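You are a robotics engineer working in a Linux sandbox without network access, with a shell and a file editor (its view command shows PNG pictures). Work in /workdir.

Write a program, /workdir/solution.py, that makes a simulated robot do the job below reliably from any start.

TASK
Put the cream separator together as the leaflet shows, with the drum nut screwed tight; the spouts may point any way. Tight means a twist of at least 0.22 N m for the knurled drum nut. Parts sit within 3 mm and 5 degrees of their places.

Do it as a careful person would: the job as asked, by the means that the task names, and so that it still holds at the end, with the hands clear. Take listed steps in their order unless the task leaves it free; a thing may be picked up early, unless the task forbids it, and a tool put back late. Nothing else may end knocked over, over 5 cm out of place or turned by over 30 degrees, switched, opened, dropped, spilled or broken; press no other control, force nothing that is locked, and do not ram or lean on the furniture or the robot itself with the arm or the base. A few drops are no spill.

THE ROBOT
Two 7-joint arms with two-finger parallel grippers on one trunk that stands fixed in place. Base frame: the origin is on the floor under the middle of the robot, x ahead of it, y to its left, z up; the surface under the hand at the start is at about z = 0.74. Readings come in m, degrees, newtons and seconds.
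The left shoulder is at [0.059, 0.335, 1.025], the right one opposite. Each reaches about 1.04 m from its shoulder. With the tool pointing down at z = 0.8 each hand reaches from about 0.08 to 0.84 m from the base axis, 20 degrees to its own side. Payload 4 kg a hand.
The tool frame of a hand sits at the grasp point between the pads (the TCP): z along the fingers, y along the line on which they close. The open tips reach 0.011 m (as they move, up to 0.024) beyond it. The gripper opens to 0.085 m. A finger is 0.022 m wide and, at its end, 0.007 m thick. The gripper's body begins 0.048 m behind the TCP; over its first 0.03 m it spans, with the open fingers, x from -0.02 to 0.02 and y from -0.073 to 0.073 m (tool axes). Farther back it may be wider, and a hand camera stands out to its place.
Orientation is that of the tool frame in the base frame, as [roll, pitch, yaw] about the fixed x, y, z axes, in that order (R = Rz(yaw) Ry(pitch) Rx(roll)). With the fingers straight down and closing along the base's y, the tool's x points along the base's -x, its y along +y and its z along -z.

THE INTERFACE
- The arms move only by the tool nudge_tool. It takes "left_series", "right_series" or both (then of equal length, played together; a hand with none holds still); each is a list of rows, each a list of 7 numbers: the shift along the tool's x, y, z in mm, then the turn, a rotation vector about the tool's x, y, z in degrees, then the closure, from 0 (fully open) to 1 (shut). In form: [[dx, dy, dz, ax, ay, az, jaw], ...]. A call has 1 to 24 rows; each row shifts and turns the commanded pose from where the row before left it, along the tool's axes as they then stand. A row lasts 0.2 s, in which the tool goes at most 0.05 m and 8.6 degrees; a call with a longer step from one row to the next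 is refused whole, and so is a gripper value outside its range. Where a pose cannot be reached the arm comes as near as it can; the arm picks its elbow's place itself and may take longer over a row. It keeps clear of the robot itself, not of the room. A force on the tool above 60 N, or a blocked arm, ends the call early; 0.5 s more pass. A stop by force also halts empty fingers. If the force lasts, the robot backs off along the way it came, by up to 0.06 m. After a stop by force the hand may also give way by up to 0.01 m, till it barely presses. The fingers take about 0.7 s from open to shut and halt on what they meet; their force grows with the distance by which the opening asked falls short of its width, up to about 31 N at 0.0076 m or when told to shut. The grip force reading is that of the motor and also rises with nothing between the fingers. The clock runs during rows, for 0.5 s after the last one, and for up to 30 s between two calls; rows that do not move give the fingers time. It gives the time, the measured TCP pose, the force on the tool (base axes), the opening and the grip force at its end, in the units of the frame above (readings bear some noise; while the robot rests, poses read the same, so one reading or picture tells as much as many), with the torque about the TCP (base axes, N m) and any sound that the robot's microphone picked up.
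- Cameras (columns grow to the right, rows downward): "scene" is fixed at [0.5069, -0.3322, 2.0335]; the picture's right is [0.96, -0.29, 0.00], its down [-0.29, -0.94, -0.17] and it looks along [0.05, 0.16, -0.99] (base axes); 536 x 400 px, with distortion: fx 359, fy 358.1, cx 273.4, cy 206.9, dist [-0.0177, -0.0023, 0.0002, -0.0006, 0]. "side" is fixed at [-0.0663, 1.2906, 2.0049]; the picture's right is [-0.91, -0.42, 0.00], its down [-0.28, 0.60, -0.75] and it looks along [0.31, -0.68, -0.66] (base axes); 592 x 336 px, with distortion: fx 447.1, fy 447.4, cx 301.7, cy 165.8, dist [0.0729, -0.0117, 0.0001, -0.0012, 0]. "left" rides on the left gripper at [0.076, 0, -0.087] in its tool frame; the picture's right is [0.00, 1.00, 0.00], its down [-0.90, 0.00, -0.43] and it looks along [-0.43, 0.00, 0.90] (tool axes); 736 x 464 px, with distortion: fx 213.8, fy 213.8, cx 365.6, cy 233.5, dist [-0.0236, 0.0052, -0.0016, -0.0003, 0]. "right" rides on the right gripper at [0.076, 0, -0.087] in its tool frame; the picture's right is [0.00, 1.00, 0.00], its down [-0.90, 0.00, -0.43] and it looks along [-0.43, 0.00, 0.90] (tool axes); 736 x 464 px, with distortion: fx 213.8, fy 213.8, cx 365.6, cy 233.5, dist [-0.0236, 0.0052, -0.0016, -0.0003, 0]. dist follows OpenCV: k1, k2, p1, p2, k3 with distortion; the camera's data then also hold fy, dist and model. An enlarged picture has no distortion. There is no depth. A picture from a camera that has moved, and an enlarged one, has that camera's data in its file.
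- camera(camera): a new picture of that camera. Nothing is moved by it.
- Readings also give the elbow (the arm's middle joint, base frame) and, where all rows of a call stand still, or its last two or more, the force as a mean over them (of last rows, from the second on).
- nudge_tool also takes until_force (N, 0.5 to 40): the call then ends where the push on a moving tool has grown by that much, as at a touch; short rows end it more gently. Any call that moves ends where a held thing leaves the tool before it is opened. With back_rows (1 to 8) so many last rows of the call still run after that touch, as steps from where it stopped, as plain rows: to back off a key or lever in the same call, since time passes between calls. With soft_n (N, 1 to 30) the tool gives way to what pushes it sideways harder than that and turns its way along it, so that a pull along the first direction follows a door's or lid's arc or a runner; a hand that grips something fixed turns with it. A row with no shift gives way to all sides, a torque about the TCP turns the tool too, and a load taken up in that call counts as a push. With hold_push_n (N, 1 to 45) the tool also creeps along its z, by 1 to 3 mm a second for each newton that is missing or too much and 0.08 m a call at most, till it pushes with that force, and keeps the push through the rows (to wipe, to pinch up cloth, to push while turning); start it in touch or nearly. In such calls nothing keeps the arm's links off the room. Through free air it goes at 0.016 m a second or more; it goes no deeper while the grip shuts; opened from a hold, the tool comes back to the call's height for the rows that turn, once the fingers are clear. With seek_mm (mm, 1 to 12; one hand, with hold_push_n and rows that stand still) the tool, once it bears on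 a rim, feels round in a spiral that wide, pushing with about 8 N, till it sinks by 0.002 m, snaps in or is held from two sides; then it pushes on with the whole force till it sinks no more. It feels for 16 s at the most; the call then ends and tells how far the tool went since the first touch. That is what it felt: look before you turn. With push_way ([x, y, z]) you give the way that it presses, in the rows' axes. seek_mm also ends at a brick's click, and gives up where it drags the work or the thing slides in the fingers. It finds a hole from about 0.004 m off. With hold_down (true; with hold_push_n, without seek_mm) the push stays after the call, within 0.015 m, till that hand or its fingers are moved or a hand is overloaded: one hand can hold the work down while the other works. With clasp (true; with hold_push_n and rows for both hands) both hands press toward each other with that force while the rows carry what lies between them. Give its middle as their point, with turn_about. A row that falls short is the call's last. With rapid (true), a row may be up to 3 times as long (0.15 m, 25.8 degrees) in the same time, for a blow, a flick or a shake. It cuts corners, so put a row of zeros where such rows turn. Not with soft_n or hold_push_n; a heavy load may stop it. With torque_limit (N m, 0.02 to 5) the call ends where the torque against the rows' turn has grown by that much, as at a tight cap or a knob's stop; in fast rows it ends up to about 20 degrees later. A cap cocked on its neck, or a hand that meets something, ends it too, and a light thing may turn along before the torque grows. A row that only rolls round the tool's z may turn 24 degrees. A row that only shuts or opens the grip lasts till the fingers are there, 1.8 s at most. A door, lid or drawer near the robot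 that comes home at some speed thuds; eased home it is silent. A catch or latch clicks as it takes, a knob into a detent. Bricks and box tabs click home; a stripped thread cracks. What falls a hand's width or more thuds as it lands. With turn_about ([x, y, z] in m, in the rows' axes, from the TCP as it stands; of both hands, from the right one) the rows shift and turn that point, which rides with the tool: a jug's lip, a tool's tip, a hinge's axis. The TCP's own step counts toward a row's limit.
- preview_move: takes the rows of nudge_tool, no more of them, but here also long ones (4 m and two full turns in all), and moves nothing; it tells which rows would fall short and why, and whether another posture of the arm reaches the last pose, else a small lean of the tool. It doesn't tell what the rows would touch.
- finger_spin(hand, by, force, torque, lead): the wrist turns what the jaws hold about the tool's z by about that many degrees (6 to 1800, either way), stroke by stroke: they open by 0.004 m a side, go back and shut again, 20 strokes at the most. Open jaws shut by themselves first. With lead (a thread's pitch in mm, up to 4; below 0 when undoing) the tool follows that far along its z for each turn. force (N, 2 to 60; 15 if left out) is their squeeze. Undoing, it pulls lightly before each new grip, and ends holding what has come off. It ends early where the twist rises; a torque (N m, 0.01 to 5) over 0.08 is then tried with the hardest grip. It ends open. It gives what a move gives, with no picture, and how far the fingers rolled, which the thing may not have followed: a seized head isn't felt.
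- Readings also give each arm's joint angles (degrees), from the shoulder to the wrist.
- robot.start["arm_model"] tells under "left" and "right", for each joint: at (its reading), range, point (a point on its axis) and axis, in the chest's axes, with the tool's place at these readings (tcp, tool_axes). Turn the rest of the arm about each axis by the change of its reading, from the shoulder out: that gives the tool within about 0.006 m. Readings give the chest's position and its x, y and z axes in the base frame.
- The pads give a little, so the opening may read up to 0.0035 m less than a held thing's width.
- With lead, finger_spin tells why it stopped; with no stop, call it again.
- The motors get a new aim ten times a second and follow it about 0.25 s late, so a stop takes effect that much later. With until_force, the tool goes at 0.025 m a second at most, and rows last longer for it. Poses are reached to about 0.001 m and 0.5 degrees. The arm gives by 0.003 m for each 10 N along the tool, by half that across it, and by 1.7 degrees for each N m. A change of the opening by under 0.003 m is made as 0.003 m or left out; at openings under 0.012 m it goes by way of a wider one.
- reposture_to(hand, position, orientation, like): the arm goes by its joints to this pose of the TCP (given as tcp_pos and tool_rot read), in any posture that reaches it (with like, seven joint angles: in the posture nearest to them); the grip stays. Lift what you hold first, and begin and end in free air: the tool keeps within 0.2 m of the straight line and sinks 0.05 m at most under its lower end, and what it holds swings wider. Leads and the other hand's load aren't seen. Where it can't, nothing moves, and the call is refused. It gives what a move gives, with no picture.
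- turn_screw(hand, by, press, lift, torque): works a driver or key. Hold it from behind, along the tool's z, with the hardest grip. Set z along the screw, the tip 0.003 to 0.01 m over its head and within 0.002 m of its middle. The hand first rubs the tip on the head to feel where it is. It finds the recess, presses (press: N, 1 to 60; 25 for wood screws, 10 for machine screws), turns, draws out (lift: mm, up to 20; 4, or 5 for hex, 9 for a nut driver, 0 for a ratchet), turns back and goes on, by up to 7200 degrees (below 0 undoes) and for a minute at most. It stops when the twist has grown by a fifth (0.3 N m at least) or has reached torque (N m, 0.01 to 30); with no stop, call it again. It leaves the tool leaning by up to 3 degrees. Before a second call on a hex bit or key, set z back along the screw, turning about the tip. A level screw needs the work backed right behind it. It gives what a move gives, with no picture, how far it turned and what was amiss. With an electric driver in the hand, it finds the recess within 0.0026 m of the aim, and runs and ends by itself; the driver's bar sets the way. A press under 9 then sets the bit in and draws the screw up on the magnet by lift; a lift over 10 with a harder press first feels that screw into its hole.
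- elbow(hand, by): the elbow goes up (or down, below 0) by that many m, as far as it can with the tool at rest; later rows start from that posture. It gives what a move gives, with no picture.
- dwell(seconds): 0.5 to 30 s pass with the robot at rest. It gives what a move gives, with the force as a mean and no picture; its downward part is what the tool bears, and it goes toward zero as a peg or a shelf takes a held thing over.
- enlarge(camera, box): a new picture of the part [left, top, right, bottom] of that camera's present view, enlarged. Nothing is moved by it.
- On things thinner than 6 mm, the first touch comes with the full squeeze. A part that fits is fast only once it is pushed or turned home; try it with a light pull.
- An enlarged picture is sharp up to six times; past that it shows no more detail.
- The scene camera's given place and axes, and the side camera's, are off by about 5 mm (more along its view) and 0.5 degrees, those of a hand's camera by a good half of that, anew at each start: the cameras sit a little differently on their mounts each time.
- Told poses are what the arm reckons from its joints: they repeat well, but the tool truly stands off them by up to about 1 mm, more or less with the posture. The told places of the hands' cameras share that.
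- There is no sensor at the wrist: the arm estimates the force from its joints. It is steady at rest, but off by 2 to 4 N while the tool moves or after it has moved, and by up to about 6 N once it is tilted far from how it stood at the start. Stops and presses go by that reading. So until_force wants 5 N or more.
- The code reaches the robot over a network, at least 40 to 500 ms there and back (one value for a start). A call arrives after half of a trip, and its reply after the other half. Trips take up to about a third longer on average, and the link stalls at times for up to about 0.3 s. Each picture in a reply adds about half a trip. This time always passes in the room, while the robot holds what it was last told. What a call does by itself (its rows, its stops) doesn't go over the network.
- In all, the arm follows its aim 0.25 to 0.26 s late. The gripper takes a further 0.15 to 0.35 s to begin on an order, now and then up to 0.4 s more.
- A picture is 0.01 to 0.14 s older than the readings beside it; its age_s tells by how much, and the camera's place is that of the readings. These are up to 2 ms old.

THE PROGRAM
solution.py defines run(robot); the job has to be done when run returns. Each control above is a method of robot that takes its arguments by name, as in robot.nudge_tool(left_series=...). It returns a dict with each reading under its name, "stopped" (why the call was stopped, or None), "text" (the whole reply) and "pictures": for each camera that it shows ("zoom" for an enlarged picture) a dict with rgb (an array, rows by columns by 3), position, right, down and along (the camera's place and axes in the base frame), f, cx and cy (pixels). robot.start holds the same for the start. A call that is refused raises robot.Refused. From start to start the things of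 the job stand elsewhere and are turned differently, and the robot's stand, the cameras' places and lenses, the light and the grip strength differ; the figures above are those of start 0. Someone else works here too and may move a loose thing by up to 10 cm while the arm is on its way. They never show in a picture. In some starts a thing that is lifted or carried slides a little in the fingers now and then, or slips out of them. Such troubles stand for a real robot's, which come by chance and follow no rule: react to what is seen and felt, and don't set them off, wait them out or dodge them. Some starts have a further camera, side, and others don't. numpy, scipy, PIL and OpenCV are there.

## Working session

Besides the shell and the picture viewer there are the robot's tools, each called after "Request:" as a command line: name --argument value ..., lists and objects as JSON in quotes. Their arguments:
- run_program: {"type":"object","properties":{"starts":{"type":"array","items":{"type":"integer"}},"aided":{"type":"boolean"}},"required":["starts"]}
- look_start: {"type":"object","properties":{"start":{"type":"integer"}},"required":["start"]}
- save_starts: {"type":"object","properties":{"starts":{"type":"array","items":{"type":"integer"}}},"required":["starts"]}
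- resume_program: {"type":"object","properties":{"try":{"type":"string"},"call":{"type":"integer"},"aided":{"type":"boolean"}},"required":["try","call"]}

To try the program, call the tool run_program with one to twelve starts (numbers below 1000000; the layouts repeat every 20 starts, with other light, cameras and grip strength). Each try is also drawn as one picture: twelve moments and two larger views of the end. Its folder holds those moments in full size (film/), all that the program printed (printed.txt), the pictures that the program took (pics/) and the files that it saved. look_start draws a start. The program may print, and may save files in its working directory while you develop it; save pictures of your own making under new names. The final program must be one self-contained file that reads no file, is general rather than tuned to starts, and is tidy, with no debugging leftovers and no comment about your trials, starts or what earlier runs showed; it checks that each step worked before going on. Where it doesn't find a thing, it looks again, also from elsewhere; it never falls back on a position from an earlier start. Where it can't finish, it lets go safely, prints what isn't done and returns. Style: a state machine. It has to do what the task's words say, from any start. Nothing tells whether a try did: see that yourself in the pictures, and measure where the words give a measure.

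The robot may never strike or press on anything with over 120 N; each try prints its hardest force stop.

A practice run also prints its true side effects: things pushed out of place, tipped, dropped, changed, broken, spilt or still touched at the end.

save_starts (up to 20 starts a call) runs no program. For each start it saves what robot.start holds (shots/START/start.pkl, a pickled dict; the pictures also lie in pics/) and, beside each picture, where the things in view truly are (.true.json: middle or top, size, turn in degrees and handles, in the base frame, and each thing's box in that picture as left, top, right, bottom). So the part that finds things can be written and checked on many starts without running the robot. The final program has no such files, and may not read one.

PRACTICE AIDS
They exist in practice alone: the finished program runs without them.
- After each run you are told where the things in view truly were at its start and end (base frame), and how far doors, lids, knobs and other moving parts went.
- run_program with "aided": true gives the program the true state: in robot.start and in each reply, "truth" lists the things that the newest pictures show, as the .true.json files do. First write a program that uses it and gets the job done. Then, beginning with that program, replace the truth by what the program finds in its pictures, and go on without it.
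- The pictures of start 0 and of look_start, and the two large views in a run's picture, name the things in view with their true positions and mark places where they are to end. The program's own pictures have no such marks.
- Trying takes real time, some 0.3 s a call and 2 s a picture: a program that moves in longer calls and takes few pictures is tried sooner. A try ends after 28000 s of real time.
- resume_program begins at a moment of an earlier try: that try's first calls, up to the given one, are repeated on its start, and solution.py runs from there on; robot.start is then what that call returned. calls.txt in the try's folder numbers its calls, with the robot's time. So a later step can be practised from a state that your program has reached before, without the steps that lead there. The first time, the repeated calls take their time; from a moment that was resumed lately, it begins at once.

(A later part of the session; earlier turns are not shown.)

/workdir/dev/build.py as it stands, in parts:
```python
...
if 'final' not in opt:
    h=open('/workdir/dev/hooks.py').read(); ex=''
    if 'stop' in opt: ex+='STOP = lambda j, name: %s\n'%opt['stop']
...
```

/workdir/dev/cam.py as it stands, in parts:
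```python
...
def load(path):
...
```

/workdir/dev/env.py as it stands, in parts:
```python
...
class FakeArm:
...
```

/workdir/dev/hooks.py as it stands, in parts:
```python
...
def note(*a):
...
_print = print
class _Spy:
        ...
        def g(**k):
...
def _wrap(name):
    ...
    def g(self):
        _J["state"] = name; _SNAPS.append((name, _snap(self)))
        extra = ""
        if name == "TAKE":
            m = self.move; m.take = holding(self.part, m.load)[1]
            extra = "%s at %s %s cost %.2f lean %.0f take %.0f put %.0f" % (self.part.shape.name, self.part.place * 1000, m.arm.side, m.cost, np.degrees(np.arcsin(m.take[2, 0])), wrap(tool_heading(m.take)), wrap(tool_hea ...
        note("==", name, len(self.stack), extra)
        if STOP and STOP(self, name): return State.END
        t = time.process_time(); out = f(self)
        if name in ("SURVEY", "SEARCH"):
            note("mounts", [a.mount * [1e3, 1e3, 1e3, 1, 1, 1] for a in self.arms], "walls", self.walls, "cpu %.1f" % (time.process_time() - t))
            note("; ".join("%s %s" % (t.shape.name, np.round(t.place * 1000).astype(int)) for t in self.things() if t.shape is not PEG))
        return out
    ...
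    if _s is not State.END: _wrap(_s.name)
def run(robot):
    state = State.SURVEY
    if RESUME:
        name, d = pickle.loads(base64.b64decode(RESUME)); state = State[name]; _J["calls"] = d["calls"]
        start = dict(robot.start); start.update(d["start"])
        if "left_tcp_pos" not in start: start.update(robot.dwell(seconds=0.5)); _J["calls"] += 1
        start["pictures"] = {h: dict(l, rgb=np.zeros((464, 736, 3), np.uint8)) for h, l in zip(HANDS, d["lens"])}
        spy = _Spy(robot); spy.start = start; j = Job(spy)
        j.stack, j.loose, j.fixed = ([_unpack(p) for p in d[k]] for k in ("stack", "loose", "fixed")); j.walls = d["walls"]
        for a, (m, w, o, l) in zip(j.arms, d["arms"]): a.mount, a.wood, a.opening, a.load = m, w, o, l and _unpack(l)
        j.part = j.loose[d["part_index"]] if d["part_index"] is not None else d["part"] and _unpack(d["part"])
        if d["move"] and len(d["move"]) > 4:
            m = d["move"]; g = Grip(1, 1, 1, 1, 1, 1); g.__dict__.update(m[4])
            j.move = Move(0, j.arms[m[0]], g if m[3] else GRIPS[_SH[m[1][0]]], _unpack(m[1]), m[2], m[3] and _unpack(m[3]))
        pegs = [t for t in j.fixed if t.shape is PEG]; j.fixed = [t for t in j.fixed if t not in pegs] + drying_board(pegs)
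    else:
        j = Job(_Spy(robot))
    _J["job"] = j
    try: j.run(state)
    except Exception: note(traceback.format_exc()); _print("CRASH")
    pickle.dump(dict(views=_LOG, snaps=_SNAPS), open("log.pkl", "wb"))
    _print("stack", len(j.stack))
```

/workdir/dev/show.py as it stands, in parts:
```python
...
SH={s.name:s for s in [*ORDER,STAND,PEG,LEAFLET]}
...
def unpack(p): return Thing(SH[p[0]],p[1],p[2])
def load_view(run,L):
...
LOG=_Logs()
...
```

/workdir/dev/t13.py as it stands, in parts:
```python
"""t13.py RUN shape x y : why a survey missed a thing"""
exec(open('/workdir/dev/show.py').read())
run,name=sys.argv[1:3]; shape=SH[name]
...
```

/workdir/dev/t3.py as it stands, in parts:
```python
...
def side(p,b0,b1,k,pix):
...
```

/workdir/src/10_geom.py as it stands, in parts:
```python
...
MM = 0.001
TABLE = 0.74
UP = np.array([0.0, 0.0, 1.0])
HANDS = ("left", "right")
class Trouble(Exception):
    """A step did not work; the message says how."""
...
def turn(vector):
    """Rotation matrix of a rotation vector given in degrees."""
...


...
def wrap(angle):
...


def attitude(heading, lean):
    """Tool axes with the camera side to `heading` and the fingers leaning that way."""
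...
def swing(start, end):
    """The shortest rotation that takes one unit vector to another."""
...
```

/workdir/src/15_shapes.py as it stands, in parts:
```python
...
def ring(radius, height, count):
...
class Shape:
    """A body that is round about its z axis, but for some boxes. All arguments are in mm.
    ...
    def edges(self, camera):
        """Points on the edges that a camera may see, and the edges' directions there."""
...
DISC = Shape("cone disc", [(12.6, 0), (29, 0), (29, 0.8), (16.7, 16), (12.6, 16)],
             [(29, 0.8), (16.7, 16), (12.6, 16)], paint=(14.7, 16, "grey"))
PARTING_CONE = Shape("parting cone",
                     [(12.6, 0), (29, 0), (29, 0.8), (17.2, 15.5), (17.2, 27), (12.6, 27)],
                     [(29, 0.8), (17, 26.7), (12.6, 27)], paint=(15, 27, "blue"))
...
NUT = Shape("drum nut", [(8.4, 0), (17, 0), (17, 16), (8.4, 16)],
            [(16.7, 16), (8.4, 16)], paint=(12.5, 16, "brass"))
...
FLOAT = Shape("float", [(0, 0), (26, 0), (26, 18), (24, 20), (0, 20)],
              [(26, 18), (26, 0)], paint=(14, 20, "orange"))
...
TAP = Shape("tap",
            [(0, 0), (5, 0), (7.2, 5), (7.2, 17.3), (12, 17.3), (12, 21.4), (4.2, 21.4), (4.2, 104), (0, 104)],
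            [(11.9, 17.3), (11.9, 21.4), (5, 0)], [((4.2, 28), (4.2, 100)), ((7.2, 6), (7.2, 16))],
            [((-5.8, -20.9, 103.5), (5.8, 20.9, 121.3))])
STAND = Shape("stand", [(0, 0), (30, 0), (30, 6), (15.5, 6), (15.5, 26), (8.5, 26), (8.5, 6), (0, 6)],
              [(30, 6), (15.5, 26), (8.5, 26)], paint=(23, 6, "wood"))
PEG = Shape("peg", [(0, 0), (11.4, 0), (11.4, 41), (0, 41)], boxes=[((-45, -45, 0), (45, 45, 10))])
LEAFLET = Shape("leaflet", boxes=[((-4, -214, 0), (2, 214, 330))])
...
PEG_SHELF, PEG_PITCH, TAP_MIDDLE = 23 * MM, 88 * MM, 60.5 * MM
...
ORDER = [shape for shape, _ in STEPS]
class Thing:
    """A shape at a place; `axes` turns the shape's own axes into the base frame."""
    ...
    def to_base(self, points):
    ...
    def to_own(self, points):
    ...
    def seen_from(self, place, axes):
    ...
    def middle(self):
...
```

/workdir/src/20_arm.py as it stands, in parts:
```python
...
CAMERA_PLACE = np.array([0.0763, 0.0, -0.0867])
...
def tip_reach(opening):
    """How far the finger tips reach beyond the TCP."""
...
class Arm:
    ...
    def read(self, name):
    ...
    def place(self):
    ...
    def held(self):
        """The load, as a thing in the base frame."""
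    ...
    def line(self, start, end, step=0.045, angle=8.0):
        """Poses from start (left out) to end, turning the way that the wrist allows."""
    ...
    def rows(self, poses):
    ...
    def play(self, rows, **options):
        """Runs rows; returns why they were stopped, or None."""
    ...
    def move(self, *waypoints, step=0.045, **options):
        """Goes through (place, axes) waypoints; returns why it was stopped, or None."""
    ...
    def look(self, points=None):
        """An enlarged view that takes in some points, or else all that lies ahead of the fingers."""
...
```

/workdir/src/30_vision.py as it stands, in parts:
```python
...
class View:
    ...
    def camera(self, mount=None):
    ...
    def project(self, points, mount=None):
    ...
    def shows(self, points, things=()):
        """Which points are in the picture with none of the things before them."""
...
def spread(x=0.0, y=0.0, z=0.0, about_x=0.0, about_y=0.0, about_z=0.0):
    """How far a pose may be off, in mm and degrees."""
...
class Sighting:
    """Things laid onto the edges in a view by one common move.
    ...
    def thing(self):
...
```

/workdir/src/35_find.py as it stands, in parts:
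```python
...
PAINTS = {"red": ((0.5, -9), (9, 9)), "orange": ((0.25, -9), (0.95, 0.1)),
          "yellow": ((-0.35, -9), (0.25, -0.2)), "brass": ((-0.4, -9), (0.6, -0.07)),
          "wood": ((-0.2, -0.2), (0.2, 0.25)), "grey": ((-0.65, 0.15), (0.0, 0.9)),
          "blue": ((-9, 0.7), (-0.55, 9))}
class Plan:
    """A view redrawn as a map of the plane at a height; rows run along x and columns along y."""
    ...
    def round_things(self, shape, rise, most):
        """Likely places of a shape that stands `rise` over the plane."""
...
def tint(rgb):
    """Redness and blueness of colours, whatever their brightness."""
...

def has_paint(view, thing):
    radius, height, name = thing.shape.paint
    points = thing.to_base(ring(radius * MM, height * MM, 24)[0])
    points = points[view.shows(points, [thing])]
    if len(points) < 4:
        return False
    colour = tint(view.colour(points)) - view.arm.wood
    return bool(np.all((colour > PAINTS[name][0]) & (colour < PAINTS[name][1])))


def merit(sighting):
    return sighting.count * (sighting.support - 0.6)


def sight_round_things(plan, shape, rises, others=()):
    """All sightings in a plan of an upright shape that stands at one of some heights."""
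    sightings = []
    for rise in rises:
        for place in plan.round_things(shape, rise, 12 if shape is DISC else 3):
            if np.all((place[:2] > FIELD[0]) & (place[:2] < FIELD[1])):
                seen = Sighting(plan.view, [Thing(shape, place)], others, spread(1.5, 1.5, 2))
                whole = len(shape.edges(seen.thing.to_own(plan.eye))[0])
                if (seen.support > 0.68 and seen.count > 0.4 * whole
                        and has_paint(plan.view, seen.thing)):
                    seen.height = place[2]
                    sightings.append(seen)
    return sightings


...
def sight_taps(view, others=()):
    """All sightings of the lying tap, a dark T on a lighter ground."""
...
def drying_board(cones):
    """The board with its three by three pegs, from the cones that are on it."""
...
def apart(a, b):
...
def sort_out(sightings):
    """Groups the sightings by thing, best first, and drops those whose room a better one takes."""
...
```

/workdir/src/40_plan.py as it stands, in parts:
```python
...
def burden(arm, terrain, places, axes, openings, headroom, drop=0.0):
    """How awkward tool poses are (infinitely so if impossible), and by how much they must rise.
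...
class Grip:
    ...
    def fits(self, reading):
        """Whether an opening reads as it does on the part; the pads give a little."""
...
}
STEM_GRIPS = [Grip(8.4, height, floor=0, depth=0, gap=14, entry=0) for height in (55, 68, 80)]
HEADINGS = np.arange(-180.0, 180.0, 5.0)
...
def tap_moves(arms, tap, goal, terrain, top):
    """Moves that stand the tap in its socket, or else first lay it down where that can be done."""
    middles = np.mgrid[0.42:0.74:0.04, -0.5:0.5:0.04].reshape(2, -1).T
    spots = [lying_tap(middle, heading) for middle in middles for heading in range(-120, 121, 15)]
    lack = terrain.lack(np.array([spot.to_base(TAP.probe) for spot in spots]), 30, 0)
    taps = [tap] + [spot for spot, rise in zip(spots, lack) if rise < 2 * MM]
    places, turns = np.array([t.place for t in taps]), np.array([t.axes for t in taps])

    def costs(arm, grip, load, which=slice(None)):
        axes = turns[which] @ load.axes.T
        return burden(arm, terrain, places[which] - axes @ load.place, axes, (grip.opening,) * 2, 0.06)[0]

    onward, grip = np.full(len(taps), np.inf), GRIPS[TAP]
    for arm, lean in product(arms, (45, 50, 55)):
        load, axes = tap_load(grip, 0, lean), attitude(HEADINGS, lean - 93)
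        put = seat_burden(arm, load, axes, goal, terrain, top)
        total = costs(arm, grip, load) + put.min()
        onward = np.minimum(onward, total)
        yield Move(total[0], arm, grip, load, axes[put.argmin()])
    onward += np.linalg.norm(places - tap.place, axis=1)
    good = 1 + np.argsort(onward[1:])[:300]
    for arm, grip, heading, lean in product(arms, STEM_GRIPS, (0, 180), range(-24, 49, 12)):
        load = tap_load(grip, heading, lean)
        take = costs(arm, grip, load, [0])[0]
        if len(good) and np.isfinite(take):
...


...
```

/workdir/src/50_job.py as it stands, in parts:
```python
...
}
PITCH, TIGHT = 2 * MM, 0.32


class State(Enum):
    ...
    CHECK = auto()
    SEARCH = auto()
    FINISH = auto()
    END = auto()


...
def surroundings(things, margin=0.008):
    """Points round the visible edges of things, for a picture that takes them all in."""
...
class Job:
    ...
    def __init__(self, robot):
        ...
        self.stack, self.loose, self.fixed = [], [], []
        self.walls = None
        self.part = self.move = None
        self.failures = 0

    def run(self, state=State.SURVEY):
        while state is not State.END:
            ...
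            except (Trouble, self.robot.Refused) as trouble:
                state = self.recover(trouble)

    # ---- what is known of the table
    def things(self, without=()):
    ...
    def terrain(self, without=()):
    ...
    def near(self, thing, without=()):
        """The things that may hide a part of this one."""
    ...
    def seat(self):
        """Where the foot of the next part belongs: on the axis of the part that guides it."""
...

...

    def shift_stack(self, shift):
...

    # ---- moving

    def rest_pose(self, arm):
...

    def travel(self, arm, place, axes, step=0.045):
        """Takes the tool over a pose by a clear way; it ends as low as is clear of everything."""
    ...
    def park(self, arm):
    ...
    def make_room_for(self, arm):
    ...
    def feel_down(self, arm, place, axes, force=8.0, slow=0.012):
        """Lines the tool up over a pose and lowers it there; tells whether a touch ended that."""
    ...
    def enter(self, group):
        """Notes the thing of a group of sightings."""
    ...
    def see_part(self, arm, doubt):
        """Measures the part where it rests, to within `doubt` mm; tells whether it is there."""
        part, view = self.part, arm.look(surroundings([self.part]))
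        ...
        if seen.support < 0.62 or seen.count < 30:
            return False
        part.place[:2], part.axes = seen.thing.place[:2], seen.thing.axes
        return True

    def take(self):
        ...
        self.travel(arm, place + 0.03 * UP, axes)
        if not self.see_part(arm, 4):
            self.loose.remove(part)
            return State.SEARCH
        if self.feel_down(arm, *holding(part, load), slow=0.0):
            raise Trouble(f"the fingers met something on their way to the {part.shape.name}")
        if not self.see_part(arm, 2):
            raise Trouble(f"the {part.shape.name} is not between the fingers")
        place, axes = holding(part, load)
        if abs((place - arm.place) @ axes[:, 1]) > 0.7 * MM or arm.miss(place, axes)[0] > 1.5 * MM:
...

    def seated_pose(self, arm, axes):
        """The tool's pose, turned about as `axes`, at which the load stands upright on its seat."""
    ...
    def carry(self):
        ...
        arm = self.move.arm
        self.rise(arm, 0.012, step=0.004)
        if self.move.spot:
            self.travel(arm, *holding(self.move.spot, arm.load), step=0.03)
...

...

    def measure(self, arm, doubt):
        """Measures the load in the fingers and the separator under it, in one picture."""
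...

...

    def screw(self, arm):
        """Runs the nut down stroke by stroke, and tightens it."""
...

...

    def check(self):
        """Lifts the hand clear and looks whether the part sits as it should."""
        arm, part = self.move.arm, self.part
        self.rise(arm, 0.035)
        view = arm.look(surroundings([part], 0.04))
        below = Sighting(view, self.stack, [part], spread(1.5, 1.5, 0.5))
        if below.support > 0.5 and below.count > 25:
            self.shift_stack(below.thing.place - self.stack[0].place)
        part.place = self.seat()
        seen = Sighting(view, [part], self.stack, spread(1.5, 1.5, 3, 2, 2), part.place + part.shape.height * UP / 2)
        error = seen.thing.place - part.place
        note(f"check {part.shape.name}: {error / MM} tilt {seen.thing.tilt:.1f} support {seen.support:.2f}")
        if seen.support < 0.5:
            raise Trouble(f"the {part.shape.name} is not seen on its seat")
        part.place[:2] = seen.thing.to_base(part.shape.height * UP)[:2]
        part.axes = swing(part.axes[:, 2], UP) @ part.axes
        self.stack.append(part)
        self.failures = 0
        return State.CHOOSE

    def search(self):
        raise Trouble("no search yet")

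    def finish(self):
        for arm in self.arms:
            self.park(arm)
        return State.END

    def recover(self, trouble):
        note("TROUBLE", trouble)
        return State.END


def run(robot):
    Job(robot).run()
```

View /workdir/dev/o.png

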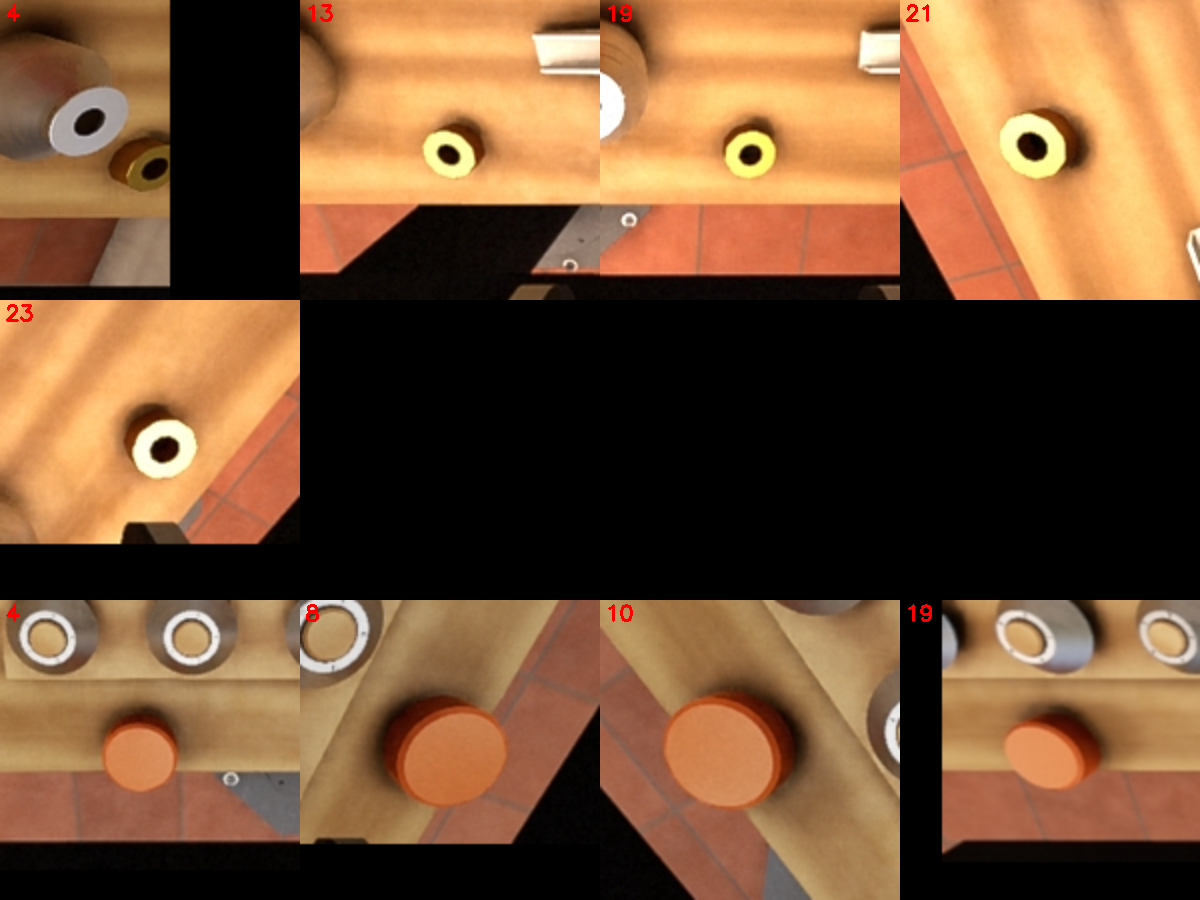

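```bash
cd /workdir && python3 - <<'E'
import re
p='src/35_find.py'; s=open(p).read()
old=s[s.index('def has_paint'):s.index('def merit')]
new='''def off_paint(view, thing):
    """How far a thing's colour in a view is from its paint; a glaring face tells less."""
    radius, height, name = thing.shape.paint
    points = thing.to_base(ring(radius * MM, height * MM, 24)[0])
    points = points[view.shows(points, [thing])]
    if len(points) < 4:
        return 1.0
    colour = view.colour(points)
    shade = tint(colour) - view.arm.wood
    return np.linalg.norm(shade - np.clip(shade, *PAINTS[name])) * (0.3 if colour.max() > 250 else 1)


'''
s=s.replace(old,new)
s=s.replace('''                if (seen.support > 0.68 and seen.count > 0.4 * whole
                        and has_paint(plan.view, seen.thing)):
''','''                seen.support -= off_paint(plan.view, seen.thing)
                if seen.support > 0.68 and seen.count > 0.4 * whole:
''')
open(p,'w').write(s)
E
cat > dev/t14.py <<'E'
"""t14.py RUNS : replay the detection of surveys"""
exec(open('/workdir/dev/show.py').read())
from multiprocessing import Pool
def one(run):
    cv2.setNumThreads(1)
    d=[s for n,s in LOG[run]['snaps'] if n=='CHOOSE'][0]; arms={h:FakeArm(h) for h in HANDS}; plans=[]
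    for L in LOG[run]['views'][:10]:
        v=load_view(run,L); v.arm=arms[L['side']]; v.arm.wood=d['arms'][HANDS.index(L['side'])][1]; plans.append(Plan(v))
    shapes=[s for s in dict.fromkeys([*ORDER,STAND]) if s is not TAP]
    S=[g for p in plans for s in shapes for g in sight_round_things(p,s,[PEG_SHELF if s in(DISC,PARTING_CONE) else 0.0])]
    G=sort_out(S); kept={id(g) for gr in G for g in gr}
    fl=[g for g in S if g.thing.shape is FLOAT and id(g) in kept]
    stray=[g for g in S if id(g) not in kept and all(apart(g.thing,gr[0].thing)>0.7*(g.thing.shape.radius+gr[0].thing.shape.radius) for gr in G)]
    rival=max([(sum(merit(g) for g in S if id(g) not in kept and g.thing.shape is s and apart(g.thing,gr[0].thing)<0.05)/sum(map(merit,gr)),s.name,gr[0].thing.shape.name) for gr in G for s in shapes])
    weak=sorted((sum(map(merit,gr)),len(gr),gr[0].thing.shape.name) for gr in G)[:3]
    return '%s n=%d weak %s rival %.2f %s/%s stray %s float %s'%(run[5:],len(G),['%s %d:%.0f'%(n,k,m) for m,k,n in weak],*rival,['%s %.0f'%(g.thing.shape.name,merit(g)) for g in stray],[round(g.support,2) for g in fl])
with Pool(8) as P:
    for l in P.imap(one,sys.argv[1:]): print(l)
E
nproc; python3 dev/t14.py runs/019_* runs/020_*
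```

```text
2
019_start40 n=20 weak ['float 3:46', 'cone disc 3:64', 'drum hood 3:74'] rival 0.39 drum nut/stand stray [] float [np.float64(0.86), np.float64(0.86), np.float64(0.79)]
019_start41 n=20 weak ['cone disc 2:41', 'cone disc 2:46', 'float 3:49'] rival 0.45 drum nut/stand stray [] float [np.float64(0.87), np.float64(0.89), np.float64(0.82)]
019_start42 n=20 weak ['float 2:25', 'drum nut 4:76', 'distributor 3:94'] rival 0.52 drum nut/stand stray [] float [np.float64(0.81), np.float64(0.8)]
019_start43 n=20 weak ['float 4:71', 'drum base 2:73', 'cone disc 4:80'] rival 0.24 drum nut/stand stray [] float [np.float64(0.87), np.float64(0.82), np.float64(0.88), np.float64(0.93)]
019_start44 n=20 weak ['cone disc 3:48', 'bowl 1:60', 'float 4:79'] rival 0.34 drum nut/stand stray [] float [np.float64(0.9), np.float64(0.9), np.float64(0.89), np.float64(0.91)]
019_start45 n=20 weak ['float 2:34', 'drum nut 4:66', 'bowl 1:68'] rival 0.25 drum nut/stand stray [] float [np.float64(0.87), np.float64(0.82)]
019_start46 n=20 weak ['float 4:48', 'drum nut 4:60', 'float chamber 1:70'] rival 0.28 drum nut/stand stray [] float [np.float64(0.77), np.float64(0.81), np.float64(0.78), np.float64(0.87)]
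019_start47 n=20 weak ['bowl 1:52', 'cone disc 4:64', 'drum nut 4:92'] rival 0.46 drum nut/stand stray [] float [np.float64(0.81), np.float64(0.9), np.float64(0.79), np.float64(0.99), np.float64(0.92)]
019_start48 n=20 weak ['float 4:38', 'cone disc 3:45', 'cone disc 4:67'] rival 0.32 drum nut/stand stray [] float [np.float64(0.84), np.float64(0.68), np.float64(0.7), np.float64(0.84)]
019_start49 n=20 weak ['float chamber 1:70', 'cone disc 3:74', 'distributor 3:82'] rival 0.33 drum nut/stand stray [] float [np.float64(0.93), np.float64(1.0), np.float64(0.95), np.float64(0.93), np.float64(0.78)]
020_start51 n=20 weak ['float 3:61', 'drum nut 4:74', 'cone disc 2:85'] rival 0.30 drum nut/stand stray [] float [np.float64(0.94), np.float64(0.88), np.float64(0.87)]
020_start52 n=20 weak ['drum nut 2:36', 'cone disc 2:60', 'bowl 1:65'] rival 0.24 drum nut/stand stray [] float [np.float64(0.86), np.float64(0.86), np.float64(0.79), np.float64(0.89), np.float64(0.78)]
020_start53 n=20 weak ['float 3:67', 'drum nut 4:77', 'distributor 3:85'] rival 0.38 drum nut/stand stray [] float [np.float64(0.94), np.float64(0.96), np.float64(0.85)]
020_start54 n=20 weak ['float 2:28', 'drum hood 4:65', 'distributor 4:67'] rival 0.32 drum nut/stand stray [] float [np.float64(0.78), np.float64(0.85)]
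020_start55 n=20 weak ['drum nut 3:59', 'bowl 1:68', 'parting cone 2:69'] rival 0.35 drum nut/stand stray [] float [np.float64(0.96), np.float64(0.91), np.float64(0.88), np.float64(0.81), np.float64(0.89)]
020_start56 n=20 weak ['float 2:35', 'drum nut 3:44', 'bowl 1:64'] rival 0.37 drum nut/stand stray [] float [np.float64(0.84), np.float64(0.87)]
020_start57 n=20 weak ['bowl 1:60', 'distributor 3:68', 'float chamber 1:69'] rival 0.34 drum nut/stand stray [] float [np.float64(0.95), np.float64(1.0), np.float64(0.95), np.float64(0.96), np.float64(0.91), np.float64(0.85)]
020_start58 n=20 weak ['drum base 2:78', 'cone disc 3:78', 'bowl 2:80'] rival 0.24 drum nut/stand stray [] float [np.float64(0.97), np.float64(0.92), np.float64(0.97), np.float64(0.95), np.float64(0.87), np.float64(0.9)]
020_start59 n=20 weak ['float 2:15', 'distributor 3:74', 'cone disc 4:76'] rival 0.32 drum nut/stand stray [] float [np.float64(0.72), np.float64(0.72)]
```

```bash
cd /workdir && cat > dev/t15.py <<'E'
exec(open('/workdir/dev/show.py').read())
cv2.setNumThreads(1)
out=[(0,0),(26,0),(26,18),(24,20),(0,20)]
C={'now':[(26,18),(26,0)],'three':[(26,18),(26,0),(23.5,20)],'top':[(23.5,20),(26,0)],'b':[(25.8,17),(25.8,0)],'c':[(25.8,17),(25.8,0),(23.3,20)],'d':[(25.8,17),(25.8,2),(23.3,20)],'e':[(25.8,17),(23.3,20)]}
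res={k:[] for k in C}
for run in sorted(glob.glob('runs/019_*'))+sorted(glob.glob('runs/020_start5[1-8]')):
    d=[s for n,s in LOG[run]['snaps'] if n=='CHOOSE'][0]; t=[unpack(p) for p in d['loose'] if p[0]=='float'][0]
    for L in LOG[run]['views'][:10]:
        v=load_view(run,L); v.arm.mount=d['arms'][HANDS.index(L['side'])][0]
        if v.shows(t.to_base(ring(0.03,0.01,8)[0])).all() and np.linalg.norm(v.camera()[0]-t.place)<0.62:
            for k,c in C.items():
                s=Sighting(v,[Thing(Shape('f',out,c),t.place)],[],spread(2,2,2)); res[k].append((s.support,merit(s),s.thing.place[2]*1000-740))
for k,r in res.items(): r=np.array(r); print(k,len(r),np.percentile(r[:,0],[10,25,50,90]),np.median(r,0))
E
python3 dev/t15.py
```

```text
now 64 [0.7792 0.8322 0.8775 0.9478] [ 0.8775 18.4821 -0.4813]
three 64 [0.6005 0.6585 0.7004 0.8   ] [0.7004 8.6852 0.3573]
top 64 [0.5042 0.5769 0.6363 0.7432] [0.6363 1.655  1.0518]
b 64 [0.7952 0.8383 0.8851 0.9708] [ 0.8851 16.9514  0.4422]
c 64 [0.6189 0.6653 0.7143 0.8064] [0.7143 9.7143 1.5311]
d 64 [0.616  0.6536 0.7017 0.8033] [0.7017 8.4924 1.6488]
e 64 [0.6177 0.6562 0.7156 0.8315] [0.7156 7.471  1.6624]
```

```bash
cd /workdir && cat dev/t12.py; cat > dev/t16.py <<'E'
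"""t16.py RUNS : crops of the tap's surroundings as a map"""
exec(open('/workdir/dev/show.py').read())
ims=[]
for run in sys.argv[1:]:
    d=[s for n,s in LOG[run]['snaps'] if n=='CHOOSE'][0]; t=[unpack(p) for p in d['loose'] if p[0]=='tap'][0]
    best=None
    for L in LOG[run]['views'][:10]:
        v=load_view(run,L); v.arm.mount=d['arms'][HANDS.index(L['side'])][0]
        if v.shows(t.to_base(TAP.probe)).all():
            k=np.linalg.norm(v.camera()[0]-t.middle)+np.linalg.norm((v.camera()[0]-t.middle)[:2])
            if not best or k<best[0]: best=(k,v)
    v=best[1]; g=np.mgrid[0.13:-0.13:-0.0005,0.13:-0.13:-0.0005].transpose(1,2,0)+t.middle[:2]
    P=np.dstack([g,np.full(g.shape[:2],0.75)]); im=cv2.remap(v.rgb[:,:,::-1],np.float32(v.project(P)),None,cv2.INTER_CUBIC)
    pegs=drying_board([unpack(p) for p in d['fixed'] if SH[p[0]] is PEG])
    for q in pegs:
        c=q.to_base(np.array([[1,1,0],[1,-1,0],[-1,-1,0],[-1,1,0]])*0.045); u=((t.middle[:2]+0.13-c[:,:2])/0.0005)[:,::-1]
        cv2.polylines(im,[np.int32(u)],True,(0,255,0),1)
    ims.append(im)
cv2.imwrite('dev/o.png',np.hstack(ims))
E
ls runs/0*_start10/log.pkl; python3 dev/t16.py runs/019_start47 runs/009_start10
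```

```text
exec(open('/workdir/dev/t11.py').read())
d=[s for n,s in LOG['runs/017_start10']['snaps'] if n=='CHOOSE'][-1]; j=job(d)
j.loose=[t for t in j.loose if t.shape is TAP]; j.stack.append(Thing(BOWL,j.seat())); tap=j.loose[0]; T=j.terrain([tap])
print(tap.place,tap.axes)
for arm,g,h,lean in product(j.arms[1:],STEM_GRIPS,(0,),(0,24,48)):
    load=tap_load(g,h,lean); p,a=holding(tap,load); pads,body=hand_points(g.opening)
    print(arm.side,g.height,lean,'   take',round(arm.ease(p,a),2),T.lack(posed(pads,p,a),2,1),T.lack(posed(body,p,a),4,3))
im=cv2.applyColorMap(np.uint8(np.clip((T.heights-TABLE)/0.04,0,1)*255),cv2.COLORMAP_JET)
c=T.cells(tap.to_base(TAP.cloud)); im[c]=255
cv2.imwrite('dev/o.png',cv2.resize(im[230:500,470:730][::-1,::-1],None,fx=2,fy=2,interpolation=0))
runs/003_start10/log.pkl
runs/004_start10/log.pkl
runs/005_start10/log.pkl
runs/006_start10/log.pkl
runs/009_start10/log.pkl
runs/010_start10/log.pkl
runs/012_start10/log.pkl
runs/013_start10/log.pkl
runs/015_start10/log.pkl
runs/017_start10/log.pkl
```

View /workdir/dev/o.png

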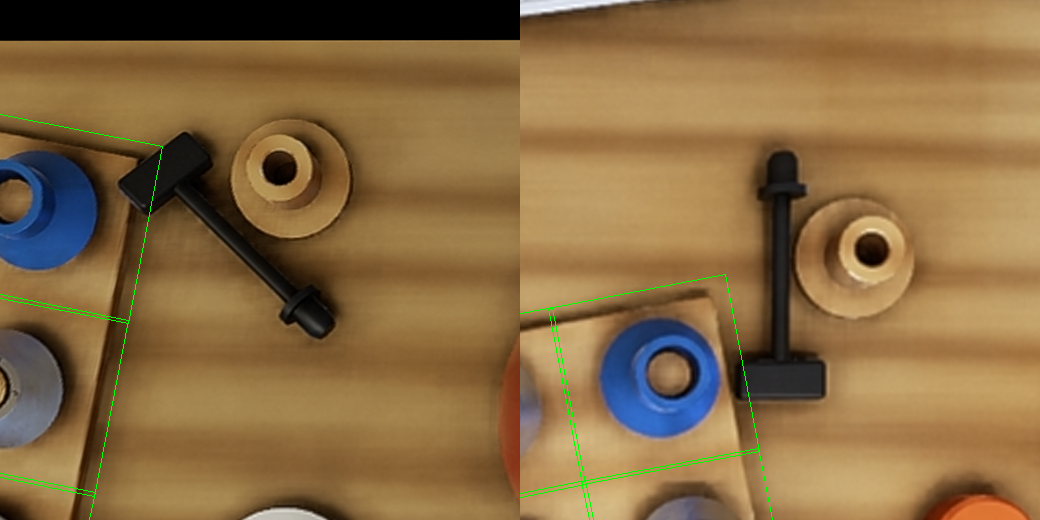

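```bash
cd /workdir && sed -i 's/boxes=\[((-45, -45, 0), (45, 45, 10))\]/boxes=[((-38, -38, 0), (38, 38, 10))]/' src/15_shapes.py && sed -i 's/for height in (55, 68, 80)\]/for height in (36, 46, 56, 68, 80, 88)]/' src/40_plan.py && python3 dev/t11.py runs/019_* runs/020_* runs/009_start10 | cut -c1-250
```

```text
019_start40 motor [ 581. -124.] tap [(array([775., 175.]), -55)] tap:l2.1 L45 -54>90 1.0s
019_start41 motor [529. -52.] tap [(array([746., -57.]), -177)] tap:r5.6 L12 2>90 lay(700,-268) | tap:l1.7 L50 -90>75 1.6s
019_start42 motor [ 581. -152.] tap [(array([820., -20.]), 69)] tap:r1.3 L45 68>-90 0.6s
019_start43 motor [ 613. -205.] tap [(array([683., -55.]), -104)] tap:l2.6 L45 -103>170 0.9s
019_start44 motor [ 582. -251.] tap [(array([ 324., -258.]), -105)] tap:l3.9 L0 -105>30 lay(627,424) | tap:r1.0 L45 30>-100 1.1s
019_start45 motor [ 648. -273.] tap [(array([543., 177.]), 141)] tap:l3.7 L0 -39>-60 lay(575,147) | tap:r1.6 L45 120>115 2.1s
019_start46 motor [ 708. -129.] tap [(array([615., 148.]), -95)] dist:r2.9 L10 -50>0 | nut:r3.2 L10 -75>15 | tap:l4.2 L0 -95>75 lay(622,428) | tap:r1.2 L45 75>145 1.4s
019_start47 motor [ 504. -210.] tap [(array([583.,  -5.]), -136)] tap:r4.9 L-12 43>105 lay(702,-228) | tap:l1.5 L45 -75>80 1.6s
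019_start48 motor [ 500. -173.] tap [(array([552.,  83.]), -179)] tap:l3.9 L0 1>-90 lay(620,348) | tap:r1.1 L45 90>-90 1.2s
019_start49 motor [ 536. -187.] tap [(array([ 589., -339.]), 89)] tap:r2.9 L45 89>-90 1.0s
020_start51 motor [571. -94.] tap [(array([ 736., -101.]), -96)] tap:l4.2 L45 -95>-165 0.6s
020_start52 motor [ 533. -276.] tap [(array([755.,  32.]), 50)] tap:r4.5 L24 50>75 lay(702,188) | tap:r1.3 L45 75>-100 1.8s
020_start53 motor [ 535. -102.] tap [(array([ 795., -222.]), -47)] MISSING drum nut | tap:r4.2 L12 -47>-15 lay(708,-342) | tap:l1.4 L50 -15>-165 0.9s
020_start54 motor [ 480. -200.] tap [(array([602.,  97.]), -100)] tap:l2.6 L45 -99>75 1.8s
020_start55 motor [ 762. -318.] tap [(array([ 616., -131.]), -80)] dist:r3.0 L10 -75>-5 | hood:r2.7 L-20 95>125 | nut:r4.6 L10 95>0 | tap:r2.9 L45 -79>-130 1.8s
020_start56 motor [ 471. -239.] tap [(array([599., -67.]), 149)] tap:l4.0 L0 -31>-60 lay(615,-92) | tap:r1.9 L45 120>120 2.0s
020_start57 motor [ 481. -200.] tap [(array([ 610., -202.]), 91)] tap:r4.0 L50 91>125 0.7s
020_start58 motor [ 766. -138.] tap [(array([ 594., -131.]), -134)] dist:r3.9 L-20 -59>-120 | disc:r2.7 L30 35>45 | disc:r2.7 L20 15>0 | nut:r3.7 L20 90>15 | spou:l2.7 L40 -105>-60 | tap:r6.2 L12 46>90 lay(580,-148) | tap:r3.1 L45 -90>155 2.4s
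020_start59 motor [ 527. -166.] tap [(array([664.,  91.]), -81)] MISSING float | tap:l2.4 L45 -80>-175 1.4s
009_start10 motor [ 629. -206.] tap [(array([722.,  41.]), 0)] tap:l4.0 L0 0>30 lay(627,424) | tap:r1.0 L45 30>125 1.0s
```

```bash
cd /workdir && git add -A src dev/*.py >/dev/null 2>&1; git commit -qm "before recovery" 2>/dev/null; python3 - <<'E'
p='src/50_job.py'; s=open(p).read()
def sub(a,b,new):
    global s
    i=s.index(a); j=s.index(b,i); s=s[:i]+new+s[j:]
s=s.replace('''PITCH, TIGHT = 2 * MM, 0.32
''','''PITCH, TIGHT = 2 * MM, 0.32
PATIENCE = 7
''')
s=s.replace('''    SEARCH = auto()
    FINISH''','''    SEARCH = auto()
    RECOVER = auto()
    FINISH''')
s=s.replace('''        self.walls = None
        self.part = self.move = None
        self.failures = 0
''','''        self.walls = None
        self.part = self.move = None
        self.lost_at, self.stack_lost = np.array([0.55, -0.1, TABLE]), False
        self.troubles = []
''')
s=s.replace('''                state = self.recover(trouble)
''','''                self.troubles.append(str(trouble))
                state = State.RECOVER if len(self.troubles) < 2 * PATIENCE else State.END
''')
s=s.replace('''    # ---- moving
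''','''    def missing(self):
        """The shapes of which not all are known."""
        known = [thing.shape for thing in self.things()] + [arm.load.shape for arm in self.arms if arm.load]
        return [shape for shape in dict.fromkeys(ORDER) if known.count(shape) < ORDER.count(shape)]

    def rim(self):
        """The highest wide part of the separator."""
        return max(self.stack, key=lambda thing: (thing.shape.radius > 0.06, thing.place[2]))

    def forget(self, thing):
        self.lost_at = thing.middle
        self.loose = [other for other in self.loose if other is not thing]

    # ---- moving
''')
s=s.replace('''        if not self.see_part(arm, 4):
            self.loose.remove(part)
            return State.SEARCH
''','''        self.see_part(arm, 4)
''')
s=s.replace('''        if not self.see_part(arm, 2):
            raise Trouble(f"the {part.shape.name} is not between the fingers")
''','''        self.see_part(arm, 2)
''')
s=s.replace('''within `doubt` mm; tells whether it is there."""''','''within `doubt` mm."""''')
s=s.replace('''            return False
        part.place[:2], part.axes = seen.thing.place[:2], seen.thing.axes
        return True
''','''            self.forget(part)
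            raise Trouble(f"the {part.shape.name} is not where it was")
        part.place[:2], part.axes = seen.thing.place[:2], seen.thing.axes
''')
sub('    def measure(self','    def screw(self','''    def see_load(self, arm, view, doubt):
        """Measures the load in the fingers; tells whether it is there."""
        pads = arm.place + (tip_reach(arm.width) - 0.008) * arm.axes[:, 2]
        tries = []
        for wider in (1, 2, 4):
            tries.append(Sighting(view, [arm.held], self.stack, wider * doubt * spread(2, 1 / wider, 2, 2, 3, 2),
                                  pads, arm.axes))
            if tries[-1].support > 0.75:
                break
        seen = max(tries, key=merit)
        if seen.support < 0.55 or not self.move.grip.fits(arm.width):
            return False
        arm.load = seen.thing.seen_from(arm.place, arm.axes)
        return True

    def measure(self, arm, doubt):
        """Measures the load in the fingers and the separator under it, in one picture."""
        rim = self.rim()
        top = ring(rim.shape.circles[0, 0] + 0.005, rim.shape.height, 24)[0]
        if arm.load.shape is TAP:
            top = ring(0.03, 0.02, 12)[0]
        view = arm.look(np.vstack([surroundings([arm.held], 0.005), rim.to_base(top)]))
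        if not self.see_load(arm, view, doubt):
            raise Trouble(f"the {arm.load.shape.name} is not seen in the fingers")
        stack = Sighting(view, self.stack, [arm.held], doubt * spread(2.5, 2.5, 0.5))
        if stack.shown > 25:
            if stack.support < 0.5:
                self.lost_at, self.stack_lost = rim.middle, True
                raise Trouble("the separator is not where it was")
            self.shift_stack(stack.thing.place - self.stack[0].place)

    def gap(self, arm):
        """How far the load is over its seat."""
        return arm.held.place[2] - self.seat()[2]

    def fit(self):
        """Lines the part up, lowers it onto its seat by touch, and lets it go."""
        arm, grip, shape = self.move.arm, self.move.grip, self.part.shape
        self.measure(arm, 1.5)
        place, axes = self.seated_pose(arm, arm.axes)
        entry = place + (grip.entry + 0.004) * UP
        entry[2] = min(entry[2], arm.place[2] - 0.003)
        if self.feel_down(arm, entry, axes, slow=0.0):
            raise Trouble(f"the {shape.name} met something over its seat")
        self.measure(arm, 0.7)
        place, axes = self.seated_pose(arm, arm.axes)
        rise = burden(arm, self.terrain(), place[None], axes[None], (grip.width + 4 * MM, grip.loose), 0)[1][0]
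        rise = min(rise, grip.drop)
        self.lower(arm, place + (rise if grip.drop else -0.005) * UP, axes, rise)
        if shape is NUT:
            self.screw(arm)
        elif self.gap(arm) > rise + 1.5 * MM:
            self.work_in(arm, rise)
        self.part = Thing(shape, self.seat(), arm.held.axes)
        arm.load = None
        arm.grip(grip.loose)
        return State.CHECK

    def lower(self, arm, place, axes, rise):
        """Lowers the load; friction on its way down the spindle is pushed through."""
        for force in (8.0, 11.0, 14.0):
            self.feel_down(arm, place, axes, force, 0.0 if self.move.grip.drop else 0.016)
            if not rise + 0.014 < self.gap(arm) < self.move.grip.entry - 0.006:
                return

    def work_in(self, arm, rise):
        """Turns a part that rests too high to and fro under a light push, till it sinks."""
        self.measure(arm, 0.7)
        if self.gap(arm) < rise + 1.5 * MM:
            return
        if self.gap(arm) > rise + 0.011:
            raise Trouble(f"the {self.part.shape.name} does not go onto its seat")
        start, steps = arm.place[2], max(self.move.grip.sweep // 7, 1)
        push = min(self.gap(arm) - rise, 0.005)
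        arm.move((arm.place - 0.005 * UP, arm.axes), step=0.002)
        for angle in [7.5] * steps + [-7.5] * 2 * steps + [7.5] * steps:
            if start - arm.place[2] > 0.75 * push:
                break
            rotation, centre = turn(angle * UP), self.seat()
            end = centre + rotation @ (arm.place - centre), rotation @ arm.axes
            arm.play(arm.rows(arm.line((arm.place, arm.axes), end, angle=2.6)))
        arm.move((arm.place + 0.004 * UP, arm.axes), step=0.002)
        self.feel_down(arm, arm.place - (self.gap(arm) + 0.008) * UP, arm.axes, 10.0, 0.02)
        self.measure(arm, 0.7)
        if self.gap(arm) > rise + 2 * MM:
            raise Trouble(f"the {self.part.shape.name} sticks {self.gap(arm) / MM:.0f} mm over its seat")

''')
sub('    def check(self','def run(robot)','''    def check(self):
        """Lifts the hand clear and looks whether the part sits as it should."""
        arm, part = self.move.arm, self.part
        self.rise(arm, 0.035)
        view = arm.look(surroundings([part], 0.04))
        below = Sighting(view, self.stack, [part], spread(1.5, 1.5, 0.5))
        if below.support > 0.5 and below.count > 25:
            self.shift_stack(below.thing.place - self.stack[0].place)
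        part.place = self.seat()
        seen = Sighting(view, [part], self.stack, spread(1.5, 1.5, 3, 2, 2), part.middle)
        error = seen.thing.middle - part.middle
        note(f"check {part.shape.name}: {error / MM} tilt {seen.thing.tilt:.1f} support {seen.support:.2f}")
        if seen.support < 0.5:
            self.lost_at = part.middle
            raise Trouble(f"the {part.shape.name} is not seen on its seat")
        part.place[:2] = seen.thing.to_base(part.shape.height * UP)[:2]
        part.axes = swing(part.axes[:, 2], UP) @ part.axes
        self.stack.append(part)
        self.troubles = []
        return State.CHOOSE

    def look_at(self, target, side):
        """A wide view of a place, by the free hand that gets it best from about that side."""
        best = (np.inf,)
        for arm, lean in product([arm for arm in self.arms if not arm.load], (0, 15, 30, 45)):
            axes = attitude(HEADINGS, lean)
            places = target - 0.33 * axes[..., 2] - axes @ CAMERA_PLACE
            cost = burden(arm, self.terrain(), places, axes, (arm.opening,) * 2, 0.02, 0.12)[0] / 4
            cost += lean / 30 + abs(wrap(HEADINGS - side)) / 90 + (arm is not self.move.arm if self.move else 0) / 2
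            best = min(best, (cost.min(), arm, places[cost.argmin()], axes[cost.argmin()]), key=lambda b: b[0])
        if np.isinf(best[0]):
            return None
        self.make_room_for(best[1])
        self.travel(*best[1:])
        return best[1].look()

    def review(self, view):
        """Brings what is known up to date with a wide view."""
        plan = Plan(view)
        for thing in list(self.loose):
            seen = Sighting(view, [thing], self.near(thing), spread(3, 3, 1))
            whole = len(thing.shape.edges(thing.to_own(plan.eye))[0])
            if seen.shown > 0.55 * whole and seen.support < 0.5:
                self.forget(thing)
        if self.stack_lost:
            rim = self.rim()
            for place in plan.round_things(rim.shape, rim.place[2] - TABLE, 3):
                moved = [Thing(t.shape, t.place + place - rim.place, t.axes) for t in self.stack]
                seen = Sighting(view, moved, [], spread(3, 3, 1))
                if self.stack_lost and seen.support > 0.68 and seen.count > 60:
                    self.shift_stack(seen.thing.place - self.stack[0].place)
                    self.stack_lost = False
        for shape in self.missing():
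            if shape is TAP:
                sightings = sight_taps(view, self.stack)
            else:
                rises = [PEG_SHELF, PEG_SHELF / 2, 0.0] if shape in (DISC, PARTING_CONE) else [0.0]
                sightings = sight_round_things(plan, shape, rises, self.stack)
            for group in sort_out(sightings):
                thing = group[0].thing
                if shape in self.missing() and all(
                        shape is TAP or other.shape in (TAP, PEG, LEAFLET)
                        or apart(thing, other) > 0.6 * (shape.radius + other.shape.radius)
                        for other in self.things()):
                    self.enter(group)

    def search(self):
        """Looks for what is missing: round the place where it was lost, then all over the table."""
        lookouts = [np.array([x, y, TABLE]) for x in (0.36, 0.55, 0.74) for y in (-0.48, -0.22, 0.04, 0.3)]
        lookouts.sort(key=lambda lookout: np.linalg.norm(lookout - self.lost_at))
        for number, target in enumerate([self.lost_at] * 3 + lookouts):
            view = self.look_at(target, (0, 70, -70)[(number + len(self.troubles) // 2) % 3])
            if view:
                self.review(view)
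            if not (self.missing() or self.stack_lost):
                break
        if self.stack_lost or not self.stack:
            raise Trouble("the separator is not to be found")
        if ORDER[len(self.stack)] in self.missing():
            raise Trouble(f"the {ORDER[len(self.stack)].name} is not to be found")
        return State.CARRY if any(arm.load for arm in self.arms) else State.CHOOSE

    def recover(self):
        """Gets the hand clear after a trouble, and decides where the job is taken up again."""
        note("TROUBLE", self.troubles[-1])
        if len(self.troubles) >= 3:
            return State.END
        if self.move:
            arm = self.move.arm
            if arm.load and not self.see_load(arm, arm.look(surroundings([arm.held], 0.02)), 1.5):
                self.lost_at, arm.load = np.array([*arm.held.place[:2], TABLE]), None
            if not arm.load:
                arm.grip(max(arm.opening, self.move.grip.loose))
            self.rise(arm, 0.03, step=0.01)
        if self.stack_lost or self.missing():
            return State.SEARCH
        return State.CARRY if any(arm.load for arm in self.arms) else State.CHOOSE

    def finish(self):
        for arm in self.arms:
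            self.park(arm)
        return State.END


''')
s=s.replace('''        self.rise(arm, 0.012, step=0.004)
''','''        threaded = apart(arm.held, self.stack[0]) < 0.01
        self.rise(arm, max(0.012, threaded * (self.move.grip.entry + 0.012 - self.gap(arm))), step=0.004)
''')
open(p,'w').write(s)
p='src/40_plan.py'; s=open(p).read()
s=s.replace("middles = np.mgrid[0.42:0.74:0.04, -0.5:0.5:0.04]","middles = np.mgrid[0.42:0.74:0.04, -0.48:0.4:0.04]")
open(p,'w').write(s)
p='dev/hooks.py'; s=open(p).read()
s=s.replace('''        if name in ("SURVEY", "SEARCH"):
            note("mounts"''','''        if name in ("SURVEY", "SEARCH"):
            note("missing", [s.name for s in self.missing()], "mounts"''')
s=s.replace('''    _print("stack", len(j.stack))''','''    _print("stack", len(j.stack), _J.get("troubles", ""))''')
s=s.replace('''        note("==", name, len(self.stack), extra)
''','''        note("==", name, len(self.stack), extra)
        if name == "RECOVER": _J.setdefault("troubles", []).append("#%d %s" % (_J["calls"], self.troubles[-1][:90]))
''')
open(p,'w').write(s)
E
python3 dev/build.py resume=runs/017_start10:367
```

```text
resume in CHOOSE 18
1673 lines
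```

Request:
resume_program --try "017_start10" --call 367

```text
start 10: the program ran to its end; ended at 892 s after 57 calls; force stops 0; side effects: cs tap is still touched; picture: runs/021_start10/film.png
truly, at the start (base frame, m): separator motor base middle [0.629, -0.207, 0.796], turned -95.0 degrees; drum base middle [0.445, -0.035, 0.787], turned -167.0 degrees; brass distributor middle [0.451, -0.217, 0.768], turned -155.0 degrees; cone disc middle [0.457, 0.245, 0.771], turned -79.0 degrees; cone disc middle [0.474, 0.158, 0.771], turned -79.0 degrees; cone disc middle [0.49, 0.072, 0.771], turned -79.0 degrees; cone disc middle [0.544, 0.261, 0.771], turned -79.0 degrees; cone disc middle [0.56, 0.174, 0.771], turned -79.0 degrees; cone disc middle [0.576, 0.088, 0.771], turned -79.0 degrees; cone disc middle [0.63, 0.277, 0.771], turned -79.0 degrees; cone disc middle [0.647, 0.191, 0.771], turned -79.0 degrees; blue parting cone middle [0.663, 0.104, 0.776], turned -79.0 degrees; drum hood middle [0.696, -0.409, 0.774], turned -69.0 degrees; white skim spout middle [0.462, -0.42, 0.756], turned 0.0 degrees; yellow cream spout middle [0.891, -0.319, 0.756], turned 157.0 degrees; float chamber middle [0.663, -0.639, 0.774], turned 65.0 degrees
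truly, at the end (base frame, m): separator motor base middle [0.629, -0.207, 0.796], turned -95.0 degrees; drum base middle [0.629, -0.207, 0.875], turned 173.0 degrees; drum hood middle [0.629, -0.207, 0.875], turned -75.0 degrees; white skim spout middle [0.635, -0.244, 0.873], turned 8.0 degrees; yellow cream spout middle [0.634, -0.208, 0.92], turned -172.0 degrees; float chamber middle [0.643, -0.247, 0.95], turned 63.0 degrees; orange float middle [0.646, -0.252, 0.96], turned -24.0 degrees; milk hopper middle [0.656, -0.279, 1.021], turned -158.0 degrees; black tap key middle [0.362, -0.519, 1.086], turned -121.0 degrees; tap key stand middle [0.725, 0.002, 0.753], turned -79.0 degrees
CRASH
stack 19 ['#407 the separator is not where it was', '#412 the right arm fell short']
```

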